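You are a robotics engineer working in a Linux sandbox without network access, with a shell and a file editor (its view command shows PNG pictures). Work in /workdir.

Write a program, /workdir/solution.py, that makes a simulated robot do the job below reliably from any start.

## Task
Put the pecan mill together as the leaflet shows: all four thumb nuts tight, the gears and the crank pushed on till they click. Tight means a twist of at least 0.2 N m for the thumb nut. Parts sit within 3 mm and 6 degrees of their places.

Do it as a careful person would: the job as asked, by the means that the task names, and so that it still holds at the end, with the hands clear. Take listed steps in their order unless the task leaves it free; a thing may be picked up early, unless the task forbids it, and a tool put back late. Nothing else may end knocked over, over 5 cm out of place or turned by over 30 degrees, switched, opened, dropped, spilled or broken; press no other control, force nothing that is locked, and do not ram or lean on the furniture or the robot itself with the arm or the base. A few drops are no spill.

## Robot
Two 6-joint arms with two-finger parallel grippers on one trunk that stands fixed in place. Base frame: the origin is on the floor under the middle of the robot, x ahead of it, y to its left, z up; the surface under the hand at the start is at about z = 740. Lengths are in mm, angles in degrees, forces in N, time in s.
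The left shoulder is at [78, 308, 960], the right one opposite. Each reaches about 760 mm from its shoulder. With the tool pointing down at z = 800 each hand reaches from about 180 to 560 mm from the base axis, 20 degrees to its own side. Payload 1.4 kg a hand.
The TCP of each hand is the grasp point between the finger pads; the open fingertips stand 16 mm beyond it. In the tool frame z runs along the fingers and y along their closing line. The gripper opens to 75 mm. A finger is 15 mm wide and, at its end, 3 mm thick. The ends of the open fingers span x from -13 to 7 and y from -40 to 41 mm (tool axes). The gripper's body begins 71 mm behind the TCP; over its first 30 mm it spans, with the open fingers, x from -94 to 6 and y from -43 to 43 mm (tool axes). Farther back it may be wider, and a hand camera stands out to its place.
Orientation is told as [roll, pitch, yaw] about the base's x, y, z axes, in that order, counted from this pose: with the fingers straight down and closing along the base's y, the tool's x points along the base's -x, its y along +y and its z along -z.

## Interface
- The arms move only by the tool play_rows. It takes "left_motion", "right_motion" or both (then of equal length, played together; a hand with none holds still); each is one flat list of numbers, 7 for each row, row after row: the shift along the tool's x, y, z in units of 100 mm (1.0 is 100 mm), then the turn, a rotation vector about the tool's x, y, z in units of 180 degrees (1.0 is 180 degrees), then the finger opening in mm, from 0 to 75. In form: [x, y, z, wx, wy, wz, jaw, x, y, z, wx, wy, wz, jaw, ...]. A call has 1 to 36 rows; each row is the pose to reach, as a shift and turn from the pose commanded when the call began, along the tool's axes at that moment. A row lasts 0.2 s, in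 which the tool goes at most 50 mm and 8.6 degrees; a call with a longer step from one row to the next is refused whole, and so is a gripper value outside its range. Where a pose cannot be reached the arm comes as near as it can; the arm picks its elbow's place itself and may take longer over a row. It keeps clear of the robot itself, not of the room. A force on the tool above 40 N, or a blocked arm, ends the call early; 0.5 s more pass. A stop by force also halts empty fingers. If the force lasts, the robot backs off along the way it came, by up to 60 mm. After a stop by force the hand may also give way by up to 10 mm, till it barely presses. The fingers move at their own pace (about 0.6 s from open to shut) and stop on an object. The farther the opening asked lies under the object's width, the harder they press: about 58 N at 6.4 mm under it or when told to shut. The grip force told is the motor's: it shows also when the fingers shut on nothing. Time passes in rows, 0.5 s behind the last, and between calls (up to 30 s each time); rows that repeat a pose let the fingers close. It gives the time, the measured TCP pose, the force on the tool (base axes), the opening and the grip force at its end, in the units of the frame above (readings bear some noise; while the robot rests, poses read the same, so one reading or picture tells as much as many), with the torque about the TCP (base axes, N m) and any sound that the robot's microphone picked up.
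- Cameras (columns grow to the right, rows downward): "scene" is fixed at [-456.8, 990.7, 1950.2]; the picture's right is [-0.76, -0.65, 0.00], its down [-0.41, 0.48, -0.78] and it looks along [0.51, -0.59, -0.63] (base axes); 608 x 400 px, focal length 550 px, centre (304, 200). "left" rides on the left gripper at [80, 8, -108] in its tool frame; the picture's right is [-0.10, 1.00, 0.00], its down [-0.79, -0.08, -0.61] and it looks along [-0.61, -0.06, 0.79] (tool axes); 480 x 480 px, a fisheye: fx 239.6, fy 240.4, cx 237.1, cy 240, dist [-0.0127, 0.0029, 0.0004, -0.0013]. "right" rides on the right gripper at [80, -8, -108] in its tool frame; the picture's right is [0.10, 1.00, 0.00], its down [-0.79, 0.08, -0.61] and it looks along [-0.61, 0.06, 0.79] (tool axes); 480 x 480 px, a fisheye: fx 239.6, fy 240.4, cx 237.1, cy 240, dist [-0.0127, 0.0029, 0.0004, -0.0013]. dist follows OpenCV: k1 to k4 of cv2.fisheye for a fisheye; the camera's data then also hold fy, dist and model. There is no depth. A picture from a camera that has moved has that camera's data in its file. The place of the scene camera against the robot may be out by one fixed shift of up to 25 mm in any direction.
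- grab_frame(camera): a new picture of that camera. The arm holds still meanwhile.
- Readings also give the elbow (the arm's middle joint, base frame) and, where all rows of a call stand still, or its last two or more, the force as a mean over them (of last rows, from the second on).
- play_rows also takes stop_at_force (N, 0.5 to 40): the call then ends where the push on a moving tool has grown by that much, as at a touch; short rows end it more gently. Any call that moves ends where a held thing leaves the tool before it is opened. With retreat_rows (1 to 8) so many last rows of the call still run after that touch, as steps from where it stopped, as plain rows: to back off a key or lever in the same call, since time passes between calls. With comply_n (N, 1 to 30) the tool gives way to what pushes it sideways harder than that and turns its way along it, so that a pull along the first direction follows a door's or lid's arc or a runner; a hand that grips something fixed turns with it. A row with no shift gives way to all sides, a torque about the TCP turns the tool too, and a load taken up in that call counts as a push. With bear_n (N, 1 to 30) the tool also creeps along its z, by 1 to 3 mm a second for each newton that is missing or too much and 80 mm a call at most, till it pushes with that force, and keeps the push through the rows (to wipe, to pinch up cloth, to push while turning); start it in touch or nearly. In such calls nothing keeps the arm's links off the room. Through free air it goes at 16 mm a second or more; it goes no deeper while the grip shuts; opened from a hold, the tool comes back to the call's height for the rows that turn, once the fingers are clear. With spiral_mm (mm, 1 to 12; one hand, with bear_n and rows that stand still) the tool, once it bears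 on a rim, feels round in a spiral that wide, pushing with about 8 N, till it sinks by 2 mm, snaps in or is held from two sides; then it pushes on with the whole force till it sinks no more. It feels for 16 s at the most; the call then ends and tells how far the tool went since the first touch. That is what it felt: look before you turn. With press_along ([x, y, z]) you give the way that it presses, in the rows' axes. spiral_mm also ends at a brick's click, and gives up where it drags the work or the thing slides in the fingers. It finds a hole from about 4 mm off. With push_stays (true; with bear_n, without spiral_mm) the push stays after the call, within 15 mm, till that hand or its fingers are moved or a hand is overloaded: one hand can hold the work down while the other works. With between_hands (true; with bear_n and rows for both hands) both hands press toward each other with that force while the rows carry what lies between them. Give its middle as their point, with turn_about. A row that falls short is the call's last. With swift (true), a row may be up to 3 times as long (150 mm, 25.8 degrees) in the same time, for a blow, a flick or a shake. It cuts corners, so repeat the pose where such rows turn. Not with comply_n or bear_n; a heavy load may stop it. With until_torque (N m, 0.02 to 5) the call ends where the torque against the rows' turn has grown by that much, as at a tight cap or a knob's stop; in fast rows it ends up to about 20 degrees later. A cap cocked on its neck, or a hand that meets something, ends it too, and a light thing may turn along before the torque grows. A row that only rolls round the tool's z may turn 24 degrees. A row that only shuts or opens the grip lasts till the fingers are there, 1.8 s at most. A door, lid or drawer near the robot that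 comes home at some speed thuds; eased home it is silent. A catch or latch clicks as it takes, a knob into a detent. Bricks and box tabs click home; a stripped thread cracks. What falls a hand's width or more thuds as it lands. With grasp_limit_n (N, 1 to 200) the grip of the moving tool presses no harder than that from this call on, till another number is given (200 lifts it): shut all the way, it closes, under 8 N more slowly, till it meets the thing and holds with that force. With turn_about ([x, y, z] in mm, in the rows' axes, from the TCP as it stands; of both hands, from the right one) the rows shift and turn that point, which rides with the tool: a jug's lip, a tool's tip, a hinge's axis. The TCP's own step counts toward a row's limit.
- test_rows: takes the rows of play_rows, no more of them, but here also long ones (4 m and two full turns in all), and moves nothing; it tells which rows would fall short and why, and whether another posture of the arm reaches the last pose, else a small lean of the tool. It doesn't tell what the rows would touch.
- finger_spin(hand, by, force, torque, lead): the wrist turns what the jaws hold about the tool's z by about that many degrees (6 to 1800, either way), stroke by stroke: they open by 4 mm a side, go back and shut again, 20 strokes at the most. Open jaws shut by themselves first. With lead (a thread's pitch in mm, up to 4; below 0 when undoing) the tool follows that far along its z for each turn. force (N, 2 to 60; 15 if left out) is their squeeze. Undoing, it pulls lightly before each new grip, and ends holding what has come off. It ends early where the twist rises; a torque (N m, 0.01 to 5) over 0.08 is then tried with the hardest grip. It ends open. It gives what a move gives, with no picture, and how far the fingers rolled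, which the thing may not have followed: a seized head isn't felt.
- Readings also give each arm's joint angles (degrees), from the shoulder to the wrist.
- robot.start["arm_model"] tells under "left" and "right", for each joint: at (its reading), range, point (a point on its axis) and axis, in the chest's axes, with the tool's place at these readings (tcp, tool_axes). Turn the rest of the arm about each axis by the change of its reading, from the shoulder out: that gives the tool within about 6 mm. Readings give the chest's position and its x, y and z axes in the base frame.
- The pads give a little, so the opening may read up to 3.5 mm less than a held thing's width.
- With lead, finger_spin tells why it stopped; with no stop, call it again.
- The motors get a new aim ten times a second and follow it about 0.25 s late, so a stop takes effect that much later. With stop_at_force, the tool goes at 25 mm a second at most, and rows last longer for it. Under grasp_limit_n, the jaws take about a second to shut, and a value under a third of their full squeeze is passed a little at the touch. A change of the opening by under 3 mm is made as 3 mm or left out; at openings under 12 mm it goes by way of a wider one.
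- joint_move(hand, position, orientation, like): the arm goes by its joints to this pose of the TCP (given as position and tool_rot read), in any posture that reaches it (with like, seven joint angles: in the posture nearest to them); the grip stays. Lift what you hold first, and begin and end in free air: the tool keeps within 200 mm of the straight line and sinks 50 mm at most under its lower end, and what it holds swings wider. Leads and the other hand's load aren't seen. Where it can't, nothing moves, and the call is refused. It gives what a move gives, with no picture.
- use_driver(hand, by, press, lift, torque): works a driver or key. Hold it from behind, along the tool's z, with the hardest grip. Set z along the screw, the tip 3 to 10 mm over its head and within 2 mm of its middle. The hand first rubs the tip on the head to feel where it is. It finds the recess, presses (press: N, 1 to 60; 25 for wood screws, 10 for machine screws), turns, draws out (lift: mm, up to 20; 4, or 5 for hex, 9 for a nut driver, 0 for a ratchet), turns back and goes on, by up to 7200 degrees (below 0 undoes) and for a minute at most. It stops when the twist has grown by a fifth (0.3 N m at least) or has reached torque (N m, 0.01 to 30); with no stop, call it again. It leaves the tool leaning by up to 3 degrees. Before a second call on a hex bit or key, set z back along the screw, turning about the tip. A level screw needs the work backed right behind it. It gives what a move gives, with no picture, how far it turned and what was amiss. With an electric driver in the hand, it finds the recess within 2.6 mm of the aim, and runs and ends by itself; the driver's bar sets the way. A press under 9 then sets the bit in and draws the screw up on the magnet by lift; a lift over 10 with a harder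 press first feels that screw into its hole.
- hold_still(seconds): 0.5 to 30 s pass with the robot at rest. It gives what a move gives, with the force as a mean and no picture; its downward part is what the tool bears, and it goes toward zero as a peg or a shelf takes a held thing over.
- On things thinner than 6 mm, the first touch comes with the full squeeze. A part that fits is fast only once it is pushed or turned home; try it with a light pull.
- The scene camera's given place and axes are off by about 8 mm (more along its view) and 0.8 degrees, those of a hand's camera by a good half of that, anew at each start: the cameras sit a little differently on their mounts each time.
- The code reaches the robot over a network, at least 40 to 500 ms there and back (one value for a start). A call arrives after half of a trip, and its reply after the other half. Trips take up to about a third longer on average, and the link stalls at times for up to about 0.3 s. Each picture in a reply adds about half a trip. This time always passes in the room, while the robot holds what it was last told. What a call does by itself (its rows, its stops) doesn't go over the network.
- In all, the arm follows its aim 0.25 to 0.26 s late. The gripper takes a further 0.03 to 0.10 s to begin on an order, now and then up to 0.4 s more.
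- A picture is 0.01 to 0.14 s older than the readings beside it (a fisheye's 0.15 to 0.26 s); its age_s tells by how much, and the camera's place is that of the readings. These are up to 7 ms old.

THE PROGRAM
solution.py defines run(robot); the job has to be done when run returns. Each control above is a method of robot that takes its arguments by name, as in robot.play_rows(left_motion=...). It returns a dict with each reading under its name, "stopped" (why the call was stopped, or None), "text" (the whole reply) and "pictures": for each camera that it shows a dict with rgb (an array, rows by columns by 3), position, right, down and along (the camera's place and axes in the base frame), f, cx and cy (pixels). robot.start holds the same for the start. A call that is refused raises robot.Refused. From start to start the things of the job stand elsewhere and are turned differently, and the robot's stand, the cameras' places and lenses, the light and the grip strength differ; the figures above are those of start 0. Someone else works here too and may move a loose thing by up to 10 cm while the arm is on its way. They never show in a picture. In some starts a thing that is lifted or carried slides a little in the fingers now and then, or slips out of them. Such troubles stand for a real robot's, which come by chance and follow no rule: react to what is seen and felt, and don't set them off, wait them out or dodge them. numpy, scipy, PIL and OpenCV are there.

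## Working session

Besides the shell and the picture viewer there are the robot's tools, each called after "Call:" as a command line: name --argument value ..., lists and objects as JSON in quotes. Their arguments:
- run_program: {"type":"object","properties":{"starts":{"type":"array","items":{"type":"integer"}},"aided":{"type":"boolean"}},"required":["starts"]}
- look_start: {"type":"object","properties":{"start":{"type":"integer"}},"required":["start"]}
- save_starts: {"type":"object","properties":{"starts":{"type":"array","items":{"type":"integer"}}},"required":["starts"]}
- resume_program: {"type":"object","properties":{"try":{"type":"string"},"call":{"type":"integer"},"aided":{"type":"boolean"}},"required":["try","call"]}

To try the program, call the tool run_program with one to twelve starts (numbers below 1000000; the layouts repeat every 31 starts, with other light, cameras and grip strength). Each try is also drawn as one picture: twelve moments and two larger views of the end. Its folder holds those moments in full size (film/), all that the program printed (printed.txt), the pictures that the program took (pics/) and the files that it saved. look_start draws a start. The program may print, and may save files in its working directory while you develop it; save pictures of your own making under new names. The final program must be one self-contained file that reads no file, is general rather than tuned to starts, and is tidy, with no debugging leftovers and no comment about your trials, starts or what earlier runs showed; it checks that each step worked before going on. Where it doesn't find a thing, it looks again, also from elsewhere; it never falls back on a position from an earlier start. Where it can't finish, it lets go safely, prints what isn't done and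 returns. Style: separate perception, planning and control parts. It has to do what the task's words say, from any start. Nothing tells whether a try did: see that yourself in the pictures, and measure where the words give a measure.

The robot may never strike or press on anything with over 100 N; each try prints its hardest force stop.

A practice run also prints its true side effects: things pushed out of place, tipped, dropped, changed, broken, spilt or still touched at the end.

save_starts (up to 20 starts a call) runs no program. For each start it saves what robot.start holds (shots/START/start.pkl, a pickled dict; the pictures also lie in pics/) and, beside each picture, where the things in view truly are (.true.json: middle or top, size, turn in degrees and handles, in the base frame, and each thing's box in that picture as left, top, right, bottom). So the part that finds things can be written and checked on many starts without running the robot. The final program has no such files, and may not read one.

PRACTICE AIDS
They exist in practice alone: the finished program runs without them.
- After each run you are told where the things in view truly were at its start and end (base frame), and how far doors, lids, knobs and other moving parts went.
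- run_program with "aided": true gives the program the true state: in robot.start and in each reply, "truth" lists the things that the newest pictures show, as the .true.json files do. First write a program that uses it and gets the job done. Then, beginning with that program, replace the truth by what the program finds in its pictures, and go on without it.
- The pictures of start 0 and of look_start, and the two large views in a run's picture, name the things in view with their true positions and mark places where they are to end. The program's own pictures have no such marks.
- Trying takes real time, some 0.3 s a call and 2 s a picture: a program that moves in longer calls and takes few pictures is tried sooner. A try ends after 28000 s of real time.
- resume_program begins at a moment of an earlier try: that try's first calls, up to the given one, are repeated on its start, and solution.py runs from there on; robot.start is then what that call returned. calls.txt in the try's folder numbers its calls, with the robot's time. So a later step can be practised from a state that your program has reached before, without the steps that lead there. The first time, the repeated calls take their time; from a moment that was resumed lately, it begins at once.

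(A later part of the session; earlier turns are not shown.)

```bash
cd /workdir && sed -i "1s/.*/__name__='x'; exec(open('\/workdir\/dev\/dry.py').read()); __name__='__main__'/" dev/tumb.py && ./mk.sh && (OMP_NUM_THREADS=1 J=2 timeout 1500 python3 dev/tumb.py bearing hopper box lid gear nut guard > v/tumb.txt 2>&1 &) ; cat src/66_fitting.py
```

```text
# ---------------------------------------------------------------- control: work on the mill

DRAG_FORCE, DRAG_RADIUS = 9.0, 0.075  # the frame's friction on the bench (N), and how far from its middle that acts (m)


def grasp_mill(shop, hand, tool, jaw):
    """Shuts a hand on the mill at a pose in its axes. Gives the mill's place as that hand sees it."""
    shop.go(hand, shop.bench.mill @ tool @ shift(z=-50), jaw)
    planned = shop.bench.mill
    mill = shop.look_at_mill(hand, hand.look())
    if gap(planned, mill)[0] > 15:
        raise Trouble("the mill stands a little elsewhere")
    hand.glide(mill @ tool, pace=3)
    hand.grip(0)
    if hand.width < EMPTY:
        raise Trouble("the fingers have missed the mill")
    return mill


def drag(shop, way):
    """Slides the frame along a way, or along as much of it as one grip allows. False if no grip allows any."""
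    bench = shop.bench
    arm, grip, count = plan_drag(shop.arms, bench, way, bench.clutter)
    if not arm:
        arm, grip, count = plan_drag(shop.arms, bench, way, [])
    if not arm:
        return False
    log("drag", arm.side, grip.width, count, len(way), "to", way[count - 1][:2, 3].round(), round(yaw_of(way[count - 1])))  #D
    hand = shop.call(arm)
    held = inv(upright(grasp_mill(shop, hand, grip.tool, grip.width + 18))) @ hand.tool
    places = [blend(a, b, share) for a, b in zip(way, way[1:count]) for share in (0.5, 1)]
    extra = np.zeros(3)
    try:
        for here, there in zip([way[0]] + places, places + places[-1:]):
            if here is not there:
                step, angle = (there - here)[:3, 3] / 1000, np.radians(wrap(yaw_of(there) - yaw_of(here)))
                rate = np.hypot(np.linalg.norm(step), DRAG_RADIUS * angle) + 1e-6
                force = DRAG_FORCE * step / rate
                torque = DRAG_FORCE * DRAG_RADIUS ** 2 * angle / rate + np.cross(-there[:3, :3] @ held[:3, 3] / 1000, force)[2]
            pull = force + np.r_[extra[:2], 6.0]
            hand.lean(there @ held, pull, (torque + extra[2]) * Z + np.cross(-0.025 * Z, pull))
            rise = (hand.tool - there @ held)[2, 3]
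            miss = np.r_[(there @ held - hand.tool)[:2, 3], wrap(yaw_of(there) - yaw_of(hand.tool @ inv(held)))]
            extra = np.clip(0.95 * extra + miss * (0.15, 0.15, 0.06), (-12, -12, -1.2), (12, 12, 1.2))
            log("  drag", miss, round(rise, 1), extra, hand.read("force"), hand.width, true_mill_now(shop))  #D
            if np.linalg.norm(miss[:2]) > 60:
                raise Trouble("the mill does not follow the hand")
            if rise > 10:  # it begins to tip
                hand.lean(shift(z=-rise) @ shift(*-0.1 * rise * force) @ hand.tool, np.zeros(3))
                break
    finally:
        bench.mill = upright(hand.tool @ inv(held))
        hand.release(grip.width + 18)
    bench.mill = upright(shop.look_at_mill(hand, hand.look(), 8, 3))
    return True


def stand_mill(shop):
    """Stands the frame where the hands reach all its seats, and clears the room round it."""
    bench, goal = shop.bench, None
    for _ in range(12):
        if holder(shop):
            set_aside(shop, holder(shop), bench.mill, footprint((LANE, bench.mill)))
        shove = plan_shove(shop.arms, bench, goal)
        if not shove:
            raise Trouble("there is no place for the mill within reach")
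        goal = shove.way[-1]
        log("shove", goal[:2, 3].round(), round(yaw_of(goal)), len(shove.way), [p.kind.name for p in shove.in_the_way])  #D
        for part in dict.fromkeys(shove.in_the_way + stranded(shop.arms, bench, goal)):
            if not move_aside(shop, part, goal, shove.kept_free) and part in shove.in_the_way:
                bench.fixed.append(part)
        if any(part in bench.fixed for part in shove.in_the_way):
            goal = None
        elif sum(gap(bench.mill, goal)) < 0.1:
            return
        elif not drag(shop, shove.way):
            bench.shunned.append(goal)
            goal = None
    raise Trouble("the mill does not come to its place")


HOPS = (0, 3, -3, 6, 0, -6)  # mm toward the camera, which tells a held part's distance the least


class Insertion:
    """A held part on its way into a seat."""

    def __init__(self, hand, seat, mill, stop):
        self.hand, self.seat, self.grip = hand, seat, hand.hold.grip.tool
        self.goal, self.out, self.probes = mill @ stop, mill[:3, :3] @ seat.out, 0
        self.across = unit(np.cross(self.out, (self.goal @ self.grip @ hand.arm.mount - self.goal)[:3, 3] + 0.1 * X))

    @property
    def short(self):
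        return self.out @ (self.hand.tool @ inv(self.grip) - self.goal)[:3, 3]

    def move_to(self, short):
        self.hand.glide(shift(*short * self.out) @ self.goal @ self.grip, pace=2.5)

    def probe(self, hop, short):
        """Hops aside and feels round in a spiral, pressing lightly and twisting to and fro. True if the part sinks."""
        step, shares = hop * np.cross(self.across, self.out), np.linspace(0, 1, 27)[1:]
        place = shift(*step + short * self.out) @ self.goal
        if self.probes:
            self.hand.glide(shift(*4 * self.out) @ self.hand.tool, shift(*4 * self.out) @ place @ self.grip, pace=2)
        places = [pose(place[:3, 3] + 4.5 * r * turn(self.out, angle) @ self.across,
                       turn(self.out, self.seat.twist * r * np.sin(np.radians(1.7 * angle))) @ place[:3, :3])
                  for r, angle in zip(np.sqrt(shares) * np.minimum(1, 13 * (1 - shares)), 810 * shares + 110 * self.probes)]
        self.hand.follow(self.hand.arm.joints(np.array(places) @ self.grip), -min(1.7 + 0.4 * self.probes, 3) * self.out)
        self.probes += 1
        log("  probe", hop, round(self.short, 1), self.goal[:3, :3].T @ (self.hand.tool @ inv(self.grip) - shift(*short * self.out) @ self.goal)[:3, 3])  #D
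        if self.short < short - 3:
            self.goal = shift(*step) @ self.goal
        return self.short < short - 3

    def feel_in(self):
        """Lets the part in along its way, feeling round wherever it catches. True if it gets there."""
        for _ in range(30):
            aim = max(self.short - 8, -3)
            self.move_to(aim)
            short = self.short
            log("  in", round(aim, 1), round(short, 1), self.goal[:3, :3].T @ (self.hand.tool @ inv(self.grip) - shift(*short * self.out) @ self.goal)[:3, 3])  #D
            if short > max(aim + 4, 2):
                for hop in HOPS[:max(10 - self.probes, 0)]:
                    if self.probe(hop, short):
                        break
                    if self.seat.kind is not NUT and self.is_in():
                        return True
                else:
                    break
            elif aim == -3:
                break
        return self.is_in()

    def is_in(self):
        """A picture tells the depth too roughly to show that a part has gone onto a stud or a shaft."""
        return self.short < self.seat.play and (self.seat not in NUT_SEATS + PRESS_SEATS or self.is_captive())

    def is_captive(self):
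        """True if the part stays where it is when it is pushed lightly to all sides."""
        here, sides = self.hand.tool, np.array([self.across, np.cross(self.across, self.out)])
        ends = []
        for side in (sides[0], -sides[0], sides[1], -sides[1]):
            self.hand.glide(shift(*8 * side) @ here, pace=3)
            ends.append((self.hand.tool - here)[:3, 3] @ side)
        forth, back = np.reshape(ends, (2, 2)).T
        log("  captive", forth, back, round(self.short, 1))  #D
        self.hand.glide(shift(*(forth - back) / 2 @ sides) @ here, pace=3)
        return max(forth + back) < (7 if self.seat.kind is NUT else 9)

    def draw_out(self):
        """Draws the part back out with a light pull. False if it sticks."""
        while (short := self.short) < self.seat.lead - 4:
            with suppress(Trouble):
                self.move_to(min(short + 10, self.seat.lead + 3))
            log("  out", round(self.short, 1))  #D
            if self.short < short + 2:
                return False
        return True


def take_aim(shop, hand):
    """Measures the held part and the mill in one picture, and gives the mill's place."""
    view = hand.look()
    if check_hold(hand, view):
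        raise Trouble(f"the {hand.hold.kind.name} has slid in the fingers")
    return shop.look_at_mill(hand, view)


def look_from_aside(shop, hand, mill):
    """Lets the other hand measure a held part against the mill. A hand's own camera tells its distance and lean but roughly."""
    hold, helper, bench = hand.hold, shop.other(hand), shop.bench
    place, fingers = hand.tool @ inv(hold.grip.tool), (hand_shape(round(hand.width)), hand.tool)
    spot = apply(place, hold.kind.shape.centre)
    choices = shop.vantages(helper, spot, CLOSE, bench.things())
    rays = spot - (helper.arm.tool(choices) @ helper.arm.mount)[:, :3, 3]
    merits = abs(unit(rays) @ hand.tool[:3, 1]) - np.linalg.norm(rays, axis=1) / 600
    for joints in choices[np.argsort(-merits)[:30:10]]:
        with suppress(NoWay, Stopped):
            shop.go(helper, joints, SLIM)
            view = helper.look()
            there, mill_match = sight_mill(view, bench, shop.calibration, [(hold.kind.shape, place), fingers])
            tool, match = sight_grip(view, hold.kind, hold.grip.tool, there @ inv(mill) @ hand.tool, fingers[0], bench.things())
            log("  aside", round(merits.max(), 2), round(mill_match, 2), round(match, 2), pose_step(inv(hold.grip.tool) @ tool))  #D
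            if mill_match > 0.45 and match > 0.75:
                hold.grip, hold.taken, hold.doubt = hold.grip._replace(tool=tool), tool, 0.3
                break
    shop.park(helper)


def insert(shop, hand, seat, stop):
    """Brings a held part to its stop, and gives that insertion."""
    hold, mill, mouth = hand.hold, shop.bench.mill, seat.lead * seat.out
    log("insert", seat.kind.name, hand.name, "z", (mill @ stop @ hold.grip.tool)[:3, 2])  #D

    def out_by(step):
        return mill @ shift(*step) @ stop @ hold.grip.tool

    shop.go(shop.call(hand.arm), out_by(seat.hover))
    for again in range(3):
        mill = take_aim(shop, hand)
        if again or hold.doubt > 1:
            look_from_aside(shop, hand, mill)
        hand.arrive(out_by(0.7 * mouth + 0.3 * seat.hover), 0.7 * mill[:3, :3] @ (mouth - seat.hover))
        mill = take_aim(shop, hand)
        hand.glide(out_by(0.2 * mouth + 0.8 * seat.hover), out_by(mouth), pace=3)
        log("  mouth", apply(inv(mill) @ hand.tool @ inv(hold.grip.tool), seat.kind.shape.centre), true_seat(shop, seat, shift(*mouth) @ stop))  #D
        insertion = Insertion(hand, seat, mill, stop)
        with suppress(Trouble):
            if insertion.feel_in():
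                return insertion
        if hand.width < EMPTY:
            raise PartAstray(Part(seat.kind, mill @ stop))
        if not insertion.draw_out():
            return insertion
        hand.glide(out_by(seat.hover), pace=3)
    hold.lost = True
    raise Awkward(f"the {seat.kind.name} does not go in")


def look_at_seat(shop, view, seat, wanted):
    """The mill's place in a picture, and the step from a wanted place to a part that has been put in, if that shows."""
    bench = shop.bench
    mill = shop.look_at_mill(shop.hand(view.arm), view)
    seen, match = sight_part(view, seat.kind, mill @ bench.seated[seat], bench.things(seat), spread(2, 3, 3, 2, 2, 2))
    log("  confirm", seat.kind.name, round(match, 2), pose_step(inv(mill @ wanted) @ seen), true_seat(shop, seat, wanted))  #D
    return mill, pose_step(inv(mill @ wanted) @ seen) if match > (0.72 if seat.kind is NUT else 0.6) else None


def shows_seated(shop, seat, hand=None):
    """Whether a part that has been let go shows in its seat: from where a hand is, or else from elsewhere."""
    bench, left = shop.bench, shop.bench.seated[seat]
    limits = (4, 4, 4, 5, 5) if seat.kind is NUT else (5, 5, 9, 90, 90)

    def sits(view):
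        for stop in [seat.place, left] if seat.kind is CRANK else [left]:  # a crank swings down
            bench.seated[seat] = stop
            with suppress(MillAstray):
                offset = look_at_seat(shop, view, seat, stop)[1]
                if offset is not None and (seat is BOX_START or np.all(abs(offset[:5]) < limits)):
                    return True
        return False

    return bool(hand and sits(hand.look())) or any(map(sits, shop.gaze_near((bench.mill @ left)[:3, 3], 5)))


def confirm(shop, seat, hand=None):
    """Makes sure that a part which has been felt to go into its seat has stayed there."""
    if not shows_seated(shop, seat, hand):
        stop = shop.bench.seated.pop(seat)
        shop.search([(shop.bench.mill @ stop)[:3, 3]])
        if seat.kind not in shop.lacking():
            raise Trouble(f"the {seat.kind.name} has not stayed in its place")
        print(f"The {seat.kind.name} has been felt to go in; no picture shows it there, and none elsewhere.")
        log("UNSEEN", seat.kind.name)  #D
        shop.bench.seated[seat] = stop


def put_in(shop, seat):
    """Fetches a part, brings it into its seat and lets it go there."""
    if seat in shop.bench.seated:
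        return confirm(shop, seat)
    hand, stop = fetch(shop, seat)
    shop.link.heard = ""
    insertion = insert(shop, hand, seat, stop)
    if seat in PRESS_SEATS:
        press_home(shop, insertion)
        stop = shift(*-3 * seat.out) @ stop
    shop.bench.seated[seat], shop.bench.turned[seat] = stop, 0.0
    let_go(hand)
    hand.withdraw()
    confirm(shop, seat, hand)


def slide_box_home(shop):
    """Pushes the catch box all the way in with both fingertips, steering it to the middle."""
    bench = shop.bench
    if BOX_START not in bench.seated:
        put_in(shop, BOX_START)
    costs = seat_costs(shop.arms, BOX_PUSH, bench.mill, bench.obstacles(BOX_START))
    if costs.min() == np.inf:
        raise OutOfReach("no hand reaches the catch box's front")
    side, k = np.unravel_index(costs.argmin(), costs.shape)
    hand, push = shop.call(shop.arms[side]), BOX_PUSH.kind.grips[k]
    log("push", hand.name, (bench.mill @ push.tool)[:3, 2], round(costs.min(), 1))  #D
    shop.go(hand, bench.mill @ shift(*BOX_PUSH.hover) @ BOX_SEAT.place @ push.tool, push.width + SEAT_SLACK)
    mill, offset = look_at_seat(shop, hand.look(), BOX_START, BOX_SEAT.place)
    if offset is None:
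        offset = pose_step(inv(BOX_SEAT.place) @ bench.seated[BOX_START])
    way = [mill @ shift(share * offset[0], y) @ BOX_SEAT.place @ push.tool for share, y in ((1, offset[1]), (0, -6), (0, 2))]
    hand.glide(*way, pace=3)
    hand.lean(way[-1], 3 * mill[:3, 1])
    left = -(inv(mill) @ hand.tool @ inv(push.tool) - BOX_SEAT.place)[1, 3]
    if left > -7:
        bench.seated[BOX_START] = shift(y=-max(left, 0)) @ BOX_SEAT.place
    hand.withdraw(35)
    offset = look_at_seat(shop, hand.look(), BOX_START, BOX_SEAT.place)[1]
    log("  pushed", round(left, 1), offset)  #D
    if not (-7 < left < 2.5 or offset is not None and abs(offset[1]) < 2.5):
        raise Awkward("the catch box does not slide home")
    bench.seated[BOX_SEAT] = bench.seated.pop(BOX_START)


def press_against(shop, insertion, brace):
    """Pushes a part on, harder and harder, while the other hand holds the mill at a pose in its axes, if one is given."""
    hand, helper, out = insertion.hand, shop.other(insertion.hand), insertion.out
    try:
        if brace is not None:
            grasp_mill(shop, helper, brace, BRACE_JAW)
        steady = helper.tool
        for again in range(2):
            if again:
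                insertion.probe(0, insertion.short)
            home = shift(*-3 * out) @ hand.tool
            for force in range(8, 18 if brace is None else 36, 4):
                if brace is not None and force % 8 == 0:
                    helper.lean(steady, bracing(-(force + 2) * out))
                hand.lean(home, -force * out)
                log("  press", force, brace is not None, (hand.tool - home)[:3, 3], hand.read("force"), (helper.tool - steady)[:3, 3], shop.link.heard)  #D
                if shop.link.clicked:
                    return
            hand.relax()
            helper.relax()
    finally:
        hand.relax()
        if helper.jaw in (0, BRACE_JAW) and brace is not None:
            helper.release(BRACE_JAW)


def press_home(shop, insertion):
    """Pushes a held gear or crank on till it clicks, while the other hand steadies the mill by its hopper."""
    hand, helper, failure = insertion.hand, shop.other(insertion.hand), OutOfReach
    hand.relax()
    choices = plan_braces(helper.arm, shop.bench.mill, hand.arm, hand.tool)
    log("  braces", len(choices), "short", round(insertion.short, 1), shop.link.heard)  #D
    for brace in choices[:5:2] + [None]:
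        if not shop.link.clicked and failure is OutOfReach:
            with suppress(Trouble):
                press_against(shop, insertion, brace)
                failure = OutOfReach if brace is None else Awkward
    if not shop.link.clicked:
        with suppress(Trouble):
            shop.park(helper)
        if insertion.draw_out():
            hand.hold.lost = True
            raise failure(f"the {hand.hold.kind.name} does not click")
        print(f"The {hand.hold.kind.name} holds against a pull, but no click has been heard.")


NUT_PITCH, NUT_RISE, TIGHT = 1.1, 7.0, 0.3  # mm a turn; mm from the thread's start to the plate; N m
LIGHT_JAW = 23.5  # holds a nut lightly enough to slip on it when it is snug


class Strokes:
    """Clockwise strokes on a nut, through some of a sweep's poses."""

    def __init__(self, hand, seat, mill, sweep, turned):
        self.hand, self.axis, self.tools, self.at, self.turned = hand, mill @ seat.place, mill @ sweep.tools, sweep.entry, turned

    @property
    def height(self):
        """How far the nut has yet to come down, by the count of its turns."""
        return max(0.0, NUT_RISE - NUT_PITCH * self.turned)

    def make(self, first, last, jaw, anew=True):
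        """Goes back with open fingers, if anew, and then forth. Gives the twist at the end, or None if the fingers have slipped off."""
        way, low = [self.hand.arm.joints(shift(z=self.height - dip) @ self.tools) for dip in (0, 3 * (jaw == LIGHT_JAW))]
        back = [self.at, *np.linspace(self.at, first, abs(self.at - first) + 1, dtype=int)] * anew
        shut, forth = [first] * anew * (1 if jaw else 3), [*range(first + 1, last + 1), last]
        try:
            self.hand.follow([*way[back + shut], *low[forth]], jaw=[SWEEP_JAW] * len(back) + [jaw] * len(shut + forth))
        except Stopped:
            self.at = int(abs(way - self.hand.joints).max(axis=1).argmin())
            return None
        self.at, self.turned = last, self.turned + (jaw < SWEEP_JAW) * (last - first) * SWEEP_STEP / 360
        return self.hand.twist(self.axis)

    def run_down(self):
        """Turns the nut with a light grip till it is snug."""
        idle = self.make(0, len(self.tools) - 1, SWEEP_JAW) or 0.0
        while self.turned < 8:
            twist = self.make(0, len(self.tools) - 1, LIGHT_JAW)
            log("  stroke", round(self.turned, 1), twist and round(twist - idle, 2), "w", self.hand.width)  #D
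            if twist is None or self.hand.width < LIGHT_JAW + 0.5 or twist - idle > 0.12 and self.turned > 5:
                return

    def tighten(self):
        """Turns the nut with the hardest grip, bit by bit, till it resists enough. True if it does."""
        firsts = range(0, len(self.tools) - 2, 2)
        idle = [self.make(first, first + 2, SWEEP_JAW, not first) or 0.0 for first in firsts]
        for _ in range(4):
            rises = []
            for first, free in zip(firsts, idle):
                twist = self.make(first, first + 2, 0, not first)
                log("  hard", first, round(self.turned, 1), twist and round(twist - free, 2), "w", self.hand.width, true_nut(DEV.shop, DEV.seat))  #D
                if twist is None or self.hand.width < 19:
                    return False
                rises.append(twist - free)
                if rises[-1] > 1.4 * TIGHT or min([0, *rises][-2:]) > TIGHT:
                    return True
        return False


def screw_down(shop, seat):
    """Runs a nut down its stud and tightens it."""
    bench = shop.bench
    if seat not in bench.seated:
        put_in(shop, seat)
    sweep = plan_sweep(shop.arms, seat, bench.mill, bench.obstacles(seat))
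    if not sweep.arm:
        raise OutOfReach("no hand can turn the thumb nut")
    hand, entry = shop.call(sweep.arm), sweep.tools[sweep.entry]
    log("screw", hand.name, len(sweep.tools), "tilt", round(np.degrees(np.arccos(-entry[2, 2]))))  #D
    DEV.shop, DEV.seat = shop, seat  #D
    shop.go(hand, bench.mill @ shift(z=SWEEP_HOVER) @ entry, SWEEP_JAW)
    mill = shop.look_at_mill(hand, hand.look())
    hand.arrive(mill @ shift(z=NUT_RISE + 13) @ entry, -8 * Z)
    mill = shop.look_at_mill(hand, hand.look())
    hand.glide(mill @ shift(z=NUT_RISE) @ entry, pace=2.5)
    strokes = Strokes(hand, seat, mill, sweep, bench.turned.get(seat, 0.0))
    try:
        strokes.run_down()
        tight = strokes.turned > 5 and strokes.tighten()
    finally:
        bench.turned[seat] = min(strokes.turned, 5.5)
        hand.relax()
        hand.grip(SWEEP_JAW)
        hand.glide(*(mill @ sweep.tools[np.linspace(strokes.at, sweep.entry, 6).round().astype(int)]),
                   mill @ shift(z=SWEEP_HOVER) @ entry, pace=8)
    bench.seated[seat] = shift(z=strokes.height) @ seat.place
    if not tight and not shows_seated(shop, seat, hand):
        raise PartAstray(Part(NUT, bench.mill @ bench.seated.pop(seat)))
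    if not tight:
        raise Awkward("the thumb nut does not come tight")
```

```bash
cd /workdir && cat src/50_planning.py src/60_control.py
```

```text
# ---------------------------------------------------------------- planning: clearances, grips and routes

ROBOT = Shape([Piece(p.corners) for p in [box((-90, 171), (-455, 455), (810, 910)), box((-80, 85), (-90, 90), (890, 1700))]
               + [barrel(80, (890, 1040), arm_base(side)[:2]) for side in SIGNS]])  # with the distance that it keeps from itself
BARRED = 1e4  # the cost of a step that is not clear


class Balls:
    """Balls as an obstacle."""

    def __init__(self, balls):
        self.balls = balls
        self.corners = np.vstack([balls[:, :3] - balls[:, 3:], balls[:, :3] + balls[:, 3:]])

    def depth(self, points):
        return (cdist(points, self.balls[:, :3]) - self.balls[:, 3]).min(axis=1)


def arm_balls(side, joints):
    """Balls along the forearm and the wrist, and round the wrist's motor."""
    stations, radii = (1, 1.25, 1.5, 1.75, 2, 2.5, 3.5, 4), (52, 52, 52, 52, 52, 52, 36, 37)
    centres = np.maximum(1 - abs(np.subtract.outer(stations, range(5))), 0) @ chain(side, joints)[0]
    return np.concatenate([centres, np.broadcast_to(np.c_[list(radii)], centres.shape[:-1] + (1,))], axis=-1)


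def arm_body(side, joints, tool, balls, margin=20.0):
    """An arm with its hand's balls as an obstacle to the other arm. The robot keeps a margin round the bulky parts."""
    balls = np.vstack([carried(tool, balls), arm_balls(side, joints)])
    balls[:, 3] += margin * (balls[:, 3] > 12.5)
    return Balls(balls), np.eye(4)


def clearance(balls, obstacles, enough=30.0, floor=TABLE):
    """For each set of balls its least distance from the bench top and the obstacles (shapes with their places)."""
    least = np.minimum(enough, (balls[..., 2] - balls[..., 3]).min(axis=-1) - floor)
    low, high = (balls[..., :3] - balls[..., 3:]).min(axis=1) - enough, (balls[..., :3] + balls[..., 3:]).max(axis=1) + enough
    for shape, place in obstacles:
        corners = apply(place, shape.corners)
        sets = np.flatnonzero((least > -3) & np.all((low < corners.max(0)) & (high > corners.min(0)), axis=1))
        if len(sets):
            local, radii = apply(inv(place), balls[sets, :, :3]), balls[sets, :, 3]
            room = np.maximum(shape.corners.min(0) - local, local - shape.corners.max(0)).max(axis=-1) - radii
            near = room < least[sets, None]
            room[near] = np.maximum(room[near], shape.depth(local[near]) - radii[near])
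            least[sets] = np.minimum(least[sets], room.min(axis=-1))
    return least


def strain(arm, ways, jaw, obstacles, least=1.0):
    """How awkward each way (a row of tool poses) is for an arm: infinite where it cannot be gone."""
    joints = arm.joints(ways)
    room = leeway(joints).min(axis=-1) - np.where(np.ptp(joints, axis=-2).max(axis=-1) > 70, 99, 0)
    free = np.where(room > max(1.5 + least, 0.5), 30.0, -99.0)
    for k in range(ways.shape[1]):
        left = np.flatnonzero(free > least)
        for some in np.array_split(left, len(left) // 200 + 1) if len(left) else ():
            balls = np.concatenate([carried(ways[some, k], hand_balls(jaw)), arm_balls(arm.side, joints[some, k])], axis=1)
            free[some] = np.minimum(free[some], clearance(balls, obstacles))
    return np.where(free > least, 8 / np.maximum(room, 1) + 4 / np.maximum(free - least + 1.5, 1), np.inf)


def shifted(tools, steps):
    """Each tool pose moved by each of the steps (base axes)."""
    return np.array([shift(*step) for step in steps]) @ tools[:, None]


def backed(tools, distances):
    """Each tool pose drawn back along its fingers by each of the distances."""
    return tools[:, None] @ np.array([shift(z=-d) for d in distances])


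def joint_line(a, b):
    """Joint positions, two degrees apart, from one to another."""
    return np.linspace(a, b, int(abs(np.subtract(b, a)).max() / 2) + 2)


def route(arm, start, goal, balls, obstacles, bumps, chance):
    """Joint waypoints to a goal that keep a hand's balls clear, and by how much their room falls short of ample.

    Bumps are joint positions at which the arm has been stopped. The waypoints are None if no way is found.
    """
    def room(joints):
        free = clearance(np.concatenate([carried(arm.tool(joints), balls), arm_balls(arm.side, joints)], axis=1), obstacles)
        return np.min([free] + [2 * abs(joints - bump).max(axis=1) - 6 for bump in bumps], axis=0)

    @lru_cache(maxsize=None)
    def rate(a, b):
        steps = joint_line(a, b)
        needs = np.min([end + 1.5 * abs(steps - joints).max(axis=1) - 2 for end, joints in zip(ends, (start, goal))], axis=0)
        free = room(steps)
        lack = np.maximum(np.minimum(needs, 25) - free, 0)
        return np.sum(lack ** 2) / 4 + BARRED * np.sum(free < np.minimum(needs, 4)), lack.max()

    def cost(way, limit=np.inf):
        total = np.linalg.norm(np.diff(way, axis=0), axis=1).sum() + 10 * len(way)
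        for leg in sorted(zip(way, way[1:]), key=lambda leg: np.linalg.norm(np.subtract(*leg))):
            total += rate(*leg)[0] if total < limit else 0
        return total

    def exits(end):
        tool = arm.tool(end)
        steps = [70 * Z, 150 * Z, 220 * Z, -70 * tool[:3, 2], 150 * Z - 70 * unit((tool[:3, 3] - arm_base(arm.side)) * (1, 1, 0))]
        legs = [[end - lift * np.eye(6)[1]] for lift in (8, 18, 32)]
        legs += [arm.joints(shifted(tool[None], [step / 2, step])[0]) for step in steps]
        return [[end]] + [[end, *leg] for leg in legs if leeway(np.array(leg)).min() > min(2, leeway(end))]

    def detour(way):
        k = chance.integers(1, len(way))
        joints = np.add(way[k - 1], chance.random() * np.subtract(way[k], way[k - 1]))
        joints += chance.normal((0, -0.7, 0, 0, 0, 0)) * chance.choice((5, 14))
        return [*way[:k], np.clip(joints, LIMITS[:, 0] + 3, LIMITS[:, 1] - 3), *way[k + chance.integers(1 + (k + 1 < len(way))):]]

    ends, best = room(np.array([start, goal])), (np.inf, None)
    ways = [out + in_[::-1] for out in exits(start) for in_ in exits(goal)]
    for count in range(len(ways) + 200):
        if count >= len(ways) and best[0] < cost(best[1], 0) + (30 if count < len(ways) + 50 else BARRED):
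            break
        way = [tuple(joints) for joints in (ways[count] if count < len(ways) else detour(best[1]))]
        best = min(best, (cost(way, best[0]), way), key=lambda option: option[0])
    return np.array(best[1][1:]) if best[0] < BARRED else None, max(rate(*leg)[1] for leg in zip(best[1], best[1][1:]))


SURVEY = np.array([[-28, 11, 99, 71, 90, -28], [-21, 40, 57, 71, 89, 59], [14, 38, 60, 67, 91, -76],
                   [42, 32, 68, 68, 91, -28], [26, 39, 58, 68, 89, 66], [21, 7, 103, 70, 90, 21]], float)
PARK = np.array([-45, 0, 105, 70, 90, -15], float)
OVERHEAD = 955.0


Outlook = namedtuple("Outlook", "distances pitches lowest")
GAZE = Outlook((250, 300, 360), (-50, -35, -20, -5, 10), TABLE + 120)
CLOSE = GAZE._replace(distances=(170, 220, 280))
SIDELONG = Outlook((165, 195), (-57, -46, -35), TABLE + 55)


def lookouts(arm, target, outlook):
    """Joint positions at which a hand's camera sees a spot clear of the fingers."""
    sight = np.array([-0.31, 0, 0.95])
    tools = np.array([pose(target, turn(Z, yaw) @ turn(Y, 180 + pitch) @ turn(X, roll)) @ shift(*-far * sight - arm.mount[:3, 3])
                      for yaw in range(0, 360, 20) for pitch in outlook.pitches for roll in (-30, -15, 0, 15, 30)
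                      for far in outlook.distances])
    joints = arm.joints(tools)
    balls = np.concatenate([carried(tools, hand_balls(75)), arm_balls(arm.side, joints)], axis=1)
    return joints[(leeway(joints) > 6) & ((balls[..., 2] - balls[..., 3]).min(axis=1) > outlook.lowest - 18)]


def spread_out(choices, taken, count):
    """So many of the choices, each as unlike the taken ones as can be."""
    taken = list(taken)
    for _ in range(count if len(choices) else 0):
        taken.append(choices[np.linalg.norm(choices[:, None] - np.array(taken), axis=2).min(axis=1).argmax()])
        yield taken[-1]
# ---------------------------------------------------------------- control: one arm

FRICTION = np.array([0.22, 0.7, 0.42, 0.45, 0.45, 0.45])  # degrees by which each joint trails its aim


class Trouble(Exception):
    """A step has not worked out."""


class Stopped(Trouble):
    """The robot has ended a move early."""


class NoWay(Trouble):
    """A hand cannot get to a pose."""


class OutOfReach(Trouble):
    """The hands cannot work at a seat as the mill stands."""


class Awkward(Trouble):
    """A step has not worked out in a way that the arm's posture may have to do with."""


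class MillAstray(Trouble):
    """The mill does not show where it should."""


class PartAstray(Trouble):
    def __init__(self, part):
        super().__init__(f"the {part.kind.name} is not where it was")
        self.part = part


class Link:
    """The robot, with its newest readings and the sounds that it has heard."""

    def __init__(self, robot):
        self.robot, self.reply, self.heard = robot, robot.start, ""

    def play(self, **arguments):
        """Plays rows. Gives why they have ended early, if they have."""
        self.reply = self.robot.play_rows(**arguments)
        self.heard += "".join(line for line in self.reply["text"].splitlines() if "heard" in line)
        count_call(self.reply)  #D
        return self.reply["stopped"] or next((line for line in self.reply["text"].splitlines() if "out of reach" in line), None)

    @property
    def clicked(self):
        return "snap" in self.heard or "click" in self.heard

    def move(self, hand, tool, joints):
        """Sends a hand to a pose by its joints. False if the robot refuses."""
        angles = Rotation.from_matrix(tool[:3, :3] * (-1, 1, -1)).as_euler("xyz", degrees=True)
        try:
            self.reply = self.robot.joint_move(hand=hand, position=tool[:3, 3].tolist(), orientation=angles.tolist(),
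                                               like=np.insert(joints, 2, 0).tolist())
        except self.robot.Refused:
            log("  refused", str(sys.exc_info()[1])[:150])  #D
            return False
        count_call(self.reply)  #D
        return not self.reply["stopped"]

    def picture(self, camera):
        count_call(None)  #D
        return self.robot.grab_frame(camera=camera)["pictures"][camera]


class Hand:
    """One arm and its gripper. Poses are true ones.

    Rows count from `aim`, which is what the soft joints were last told. It is `adrift` while it is known but roughly.
    """

    def __init__(self, link, name):
        self.link, self.name, self.side, self.jaw, self.hold = link, name, SIDES[name], OPEN, None
        self.aim, self.goal, self.adrift, self.trim, self.bumps = self.joints, self.joints, True, np.zeros(6), []
        self.arm = Arm(self.side, inv(self.read_pose) @ camera_pose(link.reply["pictures"][name]))

    def read(self, what):
        return np.array(self.link.reply[f"{self.name}_{what}"], float)

    @property
    def read_pose(self):
        rotation = Rotation.from_euler("xyz", self.read("tool_rot"), degrees=True).as_matrix()
        return pose(self.read("position"), rotation * (-1, 1, -1))

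    @property
    def joints(self):
        told = np.delete(self.read("joint angles"), 2)
        return told + np.clip(np.nan_to_num(solve(self.side, self.read_pose) - told), -0.05, 0.05)

    @property
    def tool(self):
        return self.arm.tool(self.joints)

    @property
    def lag(self):
        return gap(self.tool, self.arm.tool(self.goal))[0]

    @property
    def width(self):
        return float(self.read("grip_width"))

    def twist(self, axis):
        """The torque that the hand bears about the z axis of a pose."""
        lever = (self.tool - axis)[:3, 3] / 1000
        return (self.read("wrist_torque") + np.cross(lever, self.read("force"))) @ axis[:3, 2]

    def rows(self, aims, jaws):
        here = inv(chain(self.side, self.aim)[1])
        steps = pose_step(here @ chain(self.side, np.array(aims))[1])
        return np.c_[steps / (100, 100, 100, 180, 180, 180), jaws].ravel().tolist()

    def fine_steps(self, aims, last, millimetres=48.0, degrees=8.4):
        """For each aim the steps through joint space, each short enough for a row, that lead to it."""
        steps = []
        for aim in aims:
            for count in range(1, 200):
                way = last + np.linspace(0, 1, count + 1)[:, None] * (aim - last)
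                tools = chain(self.side, way)[1]
                far, wide = gap(tools[:-1], tools[1:])
                if far.max() < millimetres and wide.max() < degrees:
                    break
            steps.append(way[1:])
            last = aim
        return steps

    def play(self, aims, jaw=None):
        """Runs through joint aims, with one opening for all or for each."""
        steps = self.fine_steps(np.clip(aims, LIMITS[:, 0], LIMITS[:, 1]), self.aim)
        jaws = np.broadcast_to(np.clip(self.jaw if jaw is None else jaw, 0, OPEN), len(steps))
        aims, jaws = np.vstack(steps), np.repeat(jaws, [len(s) for s in steps])
        for k in range(0, len(aims), 36):
            rows = slice(k, k + 36)
            stop = self.link.play(**{f"{self.name}_motion": self.rows(aims[rows], jaws[rows])})
            if stop:
                log("  STOP", self.name, "at", self.joints, "rows", aims[rows][0], aims[rows][-1], [l for l in self.link.reply["text"].splitlines() if "reach" in l or "stop" in l][:2])  #D
                self.note_stop(stop, np.vstack([self.aim, aims[rows]]), jaws[rows])
                raise Stopped(f"the {self.name} arm stopped: {stop}")
            self.aim, self.jaw = aims[rows][-1], float(jaws[rows][-1])

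    def note_stop(self, stop, aims, jaws):
        """Works out what the arm has last been told when rows through some aims have ended early."""
        row = min(int(re.findall(r"row (\d+)", f"{stop} row {len(jaws)}")[0]), len(jaws))
        self.aim, self.goal, self.jaw, self.adrift = self.joints, self.joints, float(jaws[row - 1]), True
        if not self.link.reply["stopped"]:  # the row has fallen short
            way = np.linspace(aims[row - 1], aims[row], 11)
            self.aim = way[np.linalg.norm(way - self.joints, axis=1).argmin()]
        self.anchor(self.straining(self.joints, np.zeros(3)))

    def anchor(self, aim):
        """Sets an aim near by outright, if the robot allows it."""
        if self.link.move(self.name, chain(self.side, aim)[1], aim):
            log("  anchor", self.name, self.aim - aim, self.joints - aim)  #D
            self.aim, self.adrift = aim, False

    def straining(self, joints, force, torque=(0, 0, 0)):
        """The aim at which the arm bears its load at a joint position, and exerts a force and a torque."""
        if np.isnan(joints).any():
            raise Awkward(f"the {self.name} arm is too short")
        weight, centre = self.hold.load if self.hold else (0.0, np.zeros(3))
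        lever = chain(self.side, joints)[1][:3, :3] @ centre / 1000
        return strained(self.side, joints, force + weight * Z, torque + np.cross(lever, weight * Z)) + self.trim

    def follow(self, way, force=(0, 0, 0), jaw=None):
        """Runs through joint positions, aiming beyond each by the joints' friction."""
        aims, at, lead = [], self.joints, np.zeros(6)
        for joints in way:
            moving = abs(joints - at) > 0.08
            at, lead = np.where(moving, joints, at), np.where(moving, np.sign(joints - at) * FRICTION, lead)
            aims.append(self.straining(joints, force) + lead)
        self.goal = np.array(way[-1])
        self.play(aims, jaw)

    def travel(self, waypoints, jaw=None, pace=35.0):
        """Goes through joint waypoints, so many mm a row, slowing down at each. The fingers move on the later half of the way."""
        self.trim, way = np.zeros(6), [self.goal]
        if self.adrift:
            self.anchor(self.straining(self.joints, np.zeros(3)))
        for steps in self.fine_steps(waypoints, self.goal, pace, pace / 5.4):
            way += list(steps[:-1])
            way += [way[-1] + (steps[-1] - way[-1]) * share for share in (0.55, 0.8, 0.93, 1.0)]
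        self.follow(way[1:], jaw=None if jaw is None else np.where(np.arange(1, len(way)) < len(way) / 2, self.jaw, jaw))
        if self.adrift or self.lag > 15:
            self.anchor(self.aim)
        if self.lag > 30:
            self.goal = self.joints
            raise Stopped(f"the {self.name} arm is held back")

    def retrace(self, waypoints):
        """Takes note of where the arm has been stopped on a way, and goes back a little along it."""
        steps = np.vstack([joint_line(a, b) for a, b in zip(waypoints, waypoints[1:])])
        self.bumps.append(self.joints)
        self.travel([steps[max(np.linalg.norm(steps - self.joints, axis=1).argmin() - 8, 0)]], pace=14)

    def glide(self, *tools, pace=4.0, **options):
        """Moves the tool straight through poses, so many mm a row."""
        way = []
        for start, end in zip([self.arm.tool(self.goal), *tools], tools):
            far, wide = gap(start, end)
            way += [blend(start, end, s) for s in np.linspace(0, 1, int(max(far, 2 * wide) / pace) + 2)[1:]]
        self.follow(self.arm.joints(np.array(way + way[-1:])), **options)

    def arrive(self, tool, way_in, within=0.8):
        """Comes to a pose along a short way, again and again, trimming the aim by what it misses."""
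        across = np.eye(3) - 0.75 * np.outer(unit(way_in), unit(way_in))
        for _ in range(4):
            self.glide(shift(*-way_in) @ tool, tool, pace=3)
            if np.linalg.norm(across @ (self.tool - tool)[:3, 3]) < within:
                break
            self.trim = np.clip(self.trim + 0.8 * (self.goal - self.joints), -1, 1)

    def lean(self, tool, force, torque=(0, 0, 0)):
        """Builds up a push at a pose."""
        goal = self.arm.joints(tool)
        last, aim, self.goal = self.aim, self.straining(goal, force, torque), goal
        self.play([last + (aim - last) * min(1, k / 4) for k in range(1, 7)])

    def relax(self):
        """Stops pushing, where the hand is."""
        self.trim = np.zeros(6)
        with suppress(Stopped):
            self.lean(self.tool, np.zeros(3))

    def grip(self, jaw):
        self.play([self.aim] * 2, jaw)

    def withdraw(self, distance=50.0):
        """Draws back along the fingers, as far as the arm allows."""
        tools = backed(self.arm.tool(self.goal)[None], np.linspace(0, distance, 11))[0]
        free = (leeway(self.arm.joints(tools)) > 0) & (clearance(carried(tools, hand_balls(OPEN)), [(ROBOT, np.eye(4))], floor=0) > -3)
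        with suppress(Stopped):
            self.glide(tools[max(np.cumprod(free).sum() - 1, 0)], pace=6)

    def release(self, jaw):
        """Lets go of something that stands firm, and draws back."""
        self.relax()
        with suppress(Stopped):
            self.grip(jaw)
        self.withdraw()

    def look(self):
        return View(self.link.picture(self.name), self.arm, self.width)


class Hold:
    """A part in a hand: the grip as it was meant, as it was taken, and as the newest picture shows it."""

    def __init__(self, arm, part, grip, miss):
        self.arm, self.part, self.kind, self.meant = arm, part, part.kind, grip
        self.taken = grip.tool @ step_pose(miss * (1, 0, 1, 0, 1, 0))  # shutting fingers centre a part and square it
        self.grip, self.cost, self.matches, self.lost = grip._replace(tool=self.taken), 0.0, [], False
        self.doubt = 2.0 if part.kind in (WHITE, BLUE) else 1.0  # bearings show only their narrow sides

    @property
    def load(self):
        return self.kind.weight, apply(inv(self.grip.tool), self.kind.shape.centre)
```

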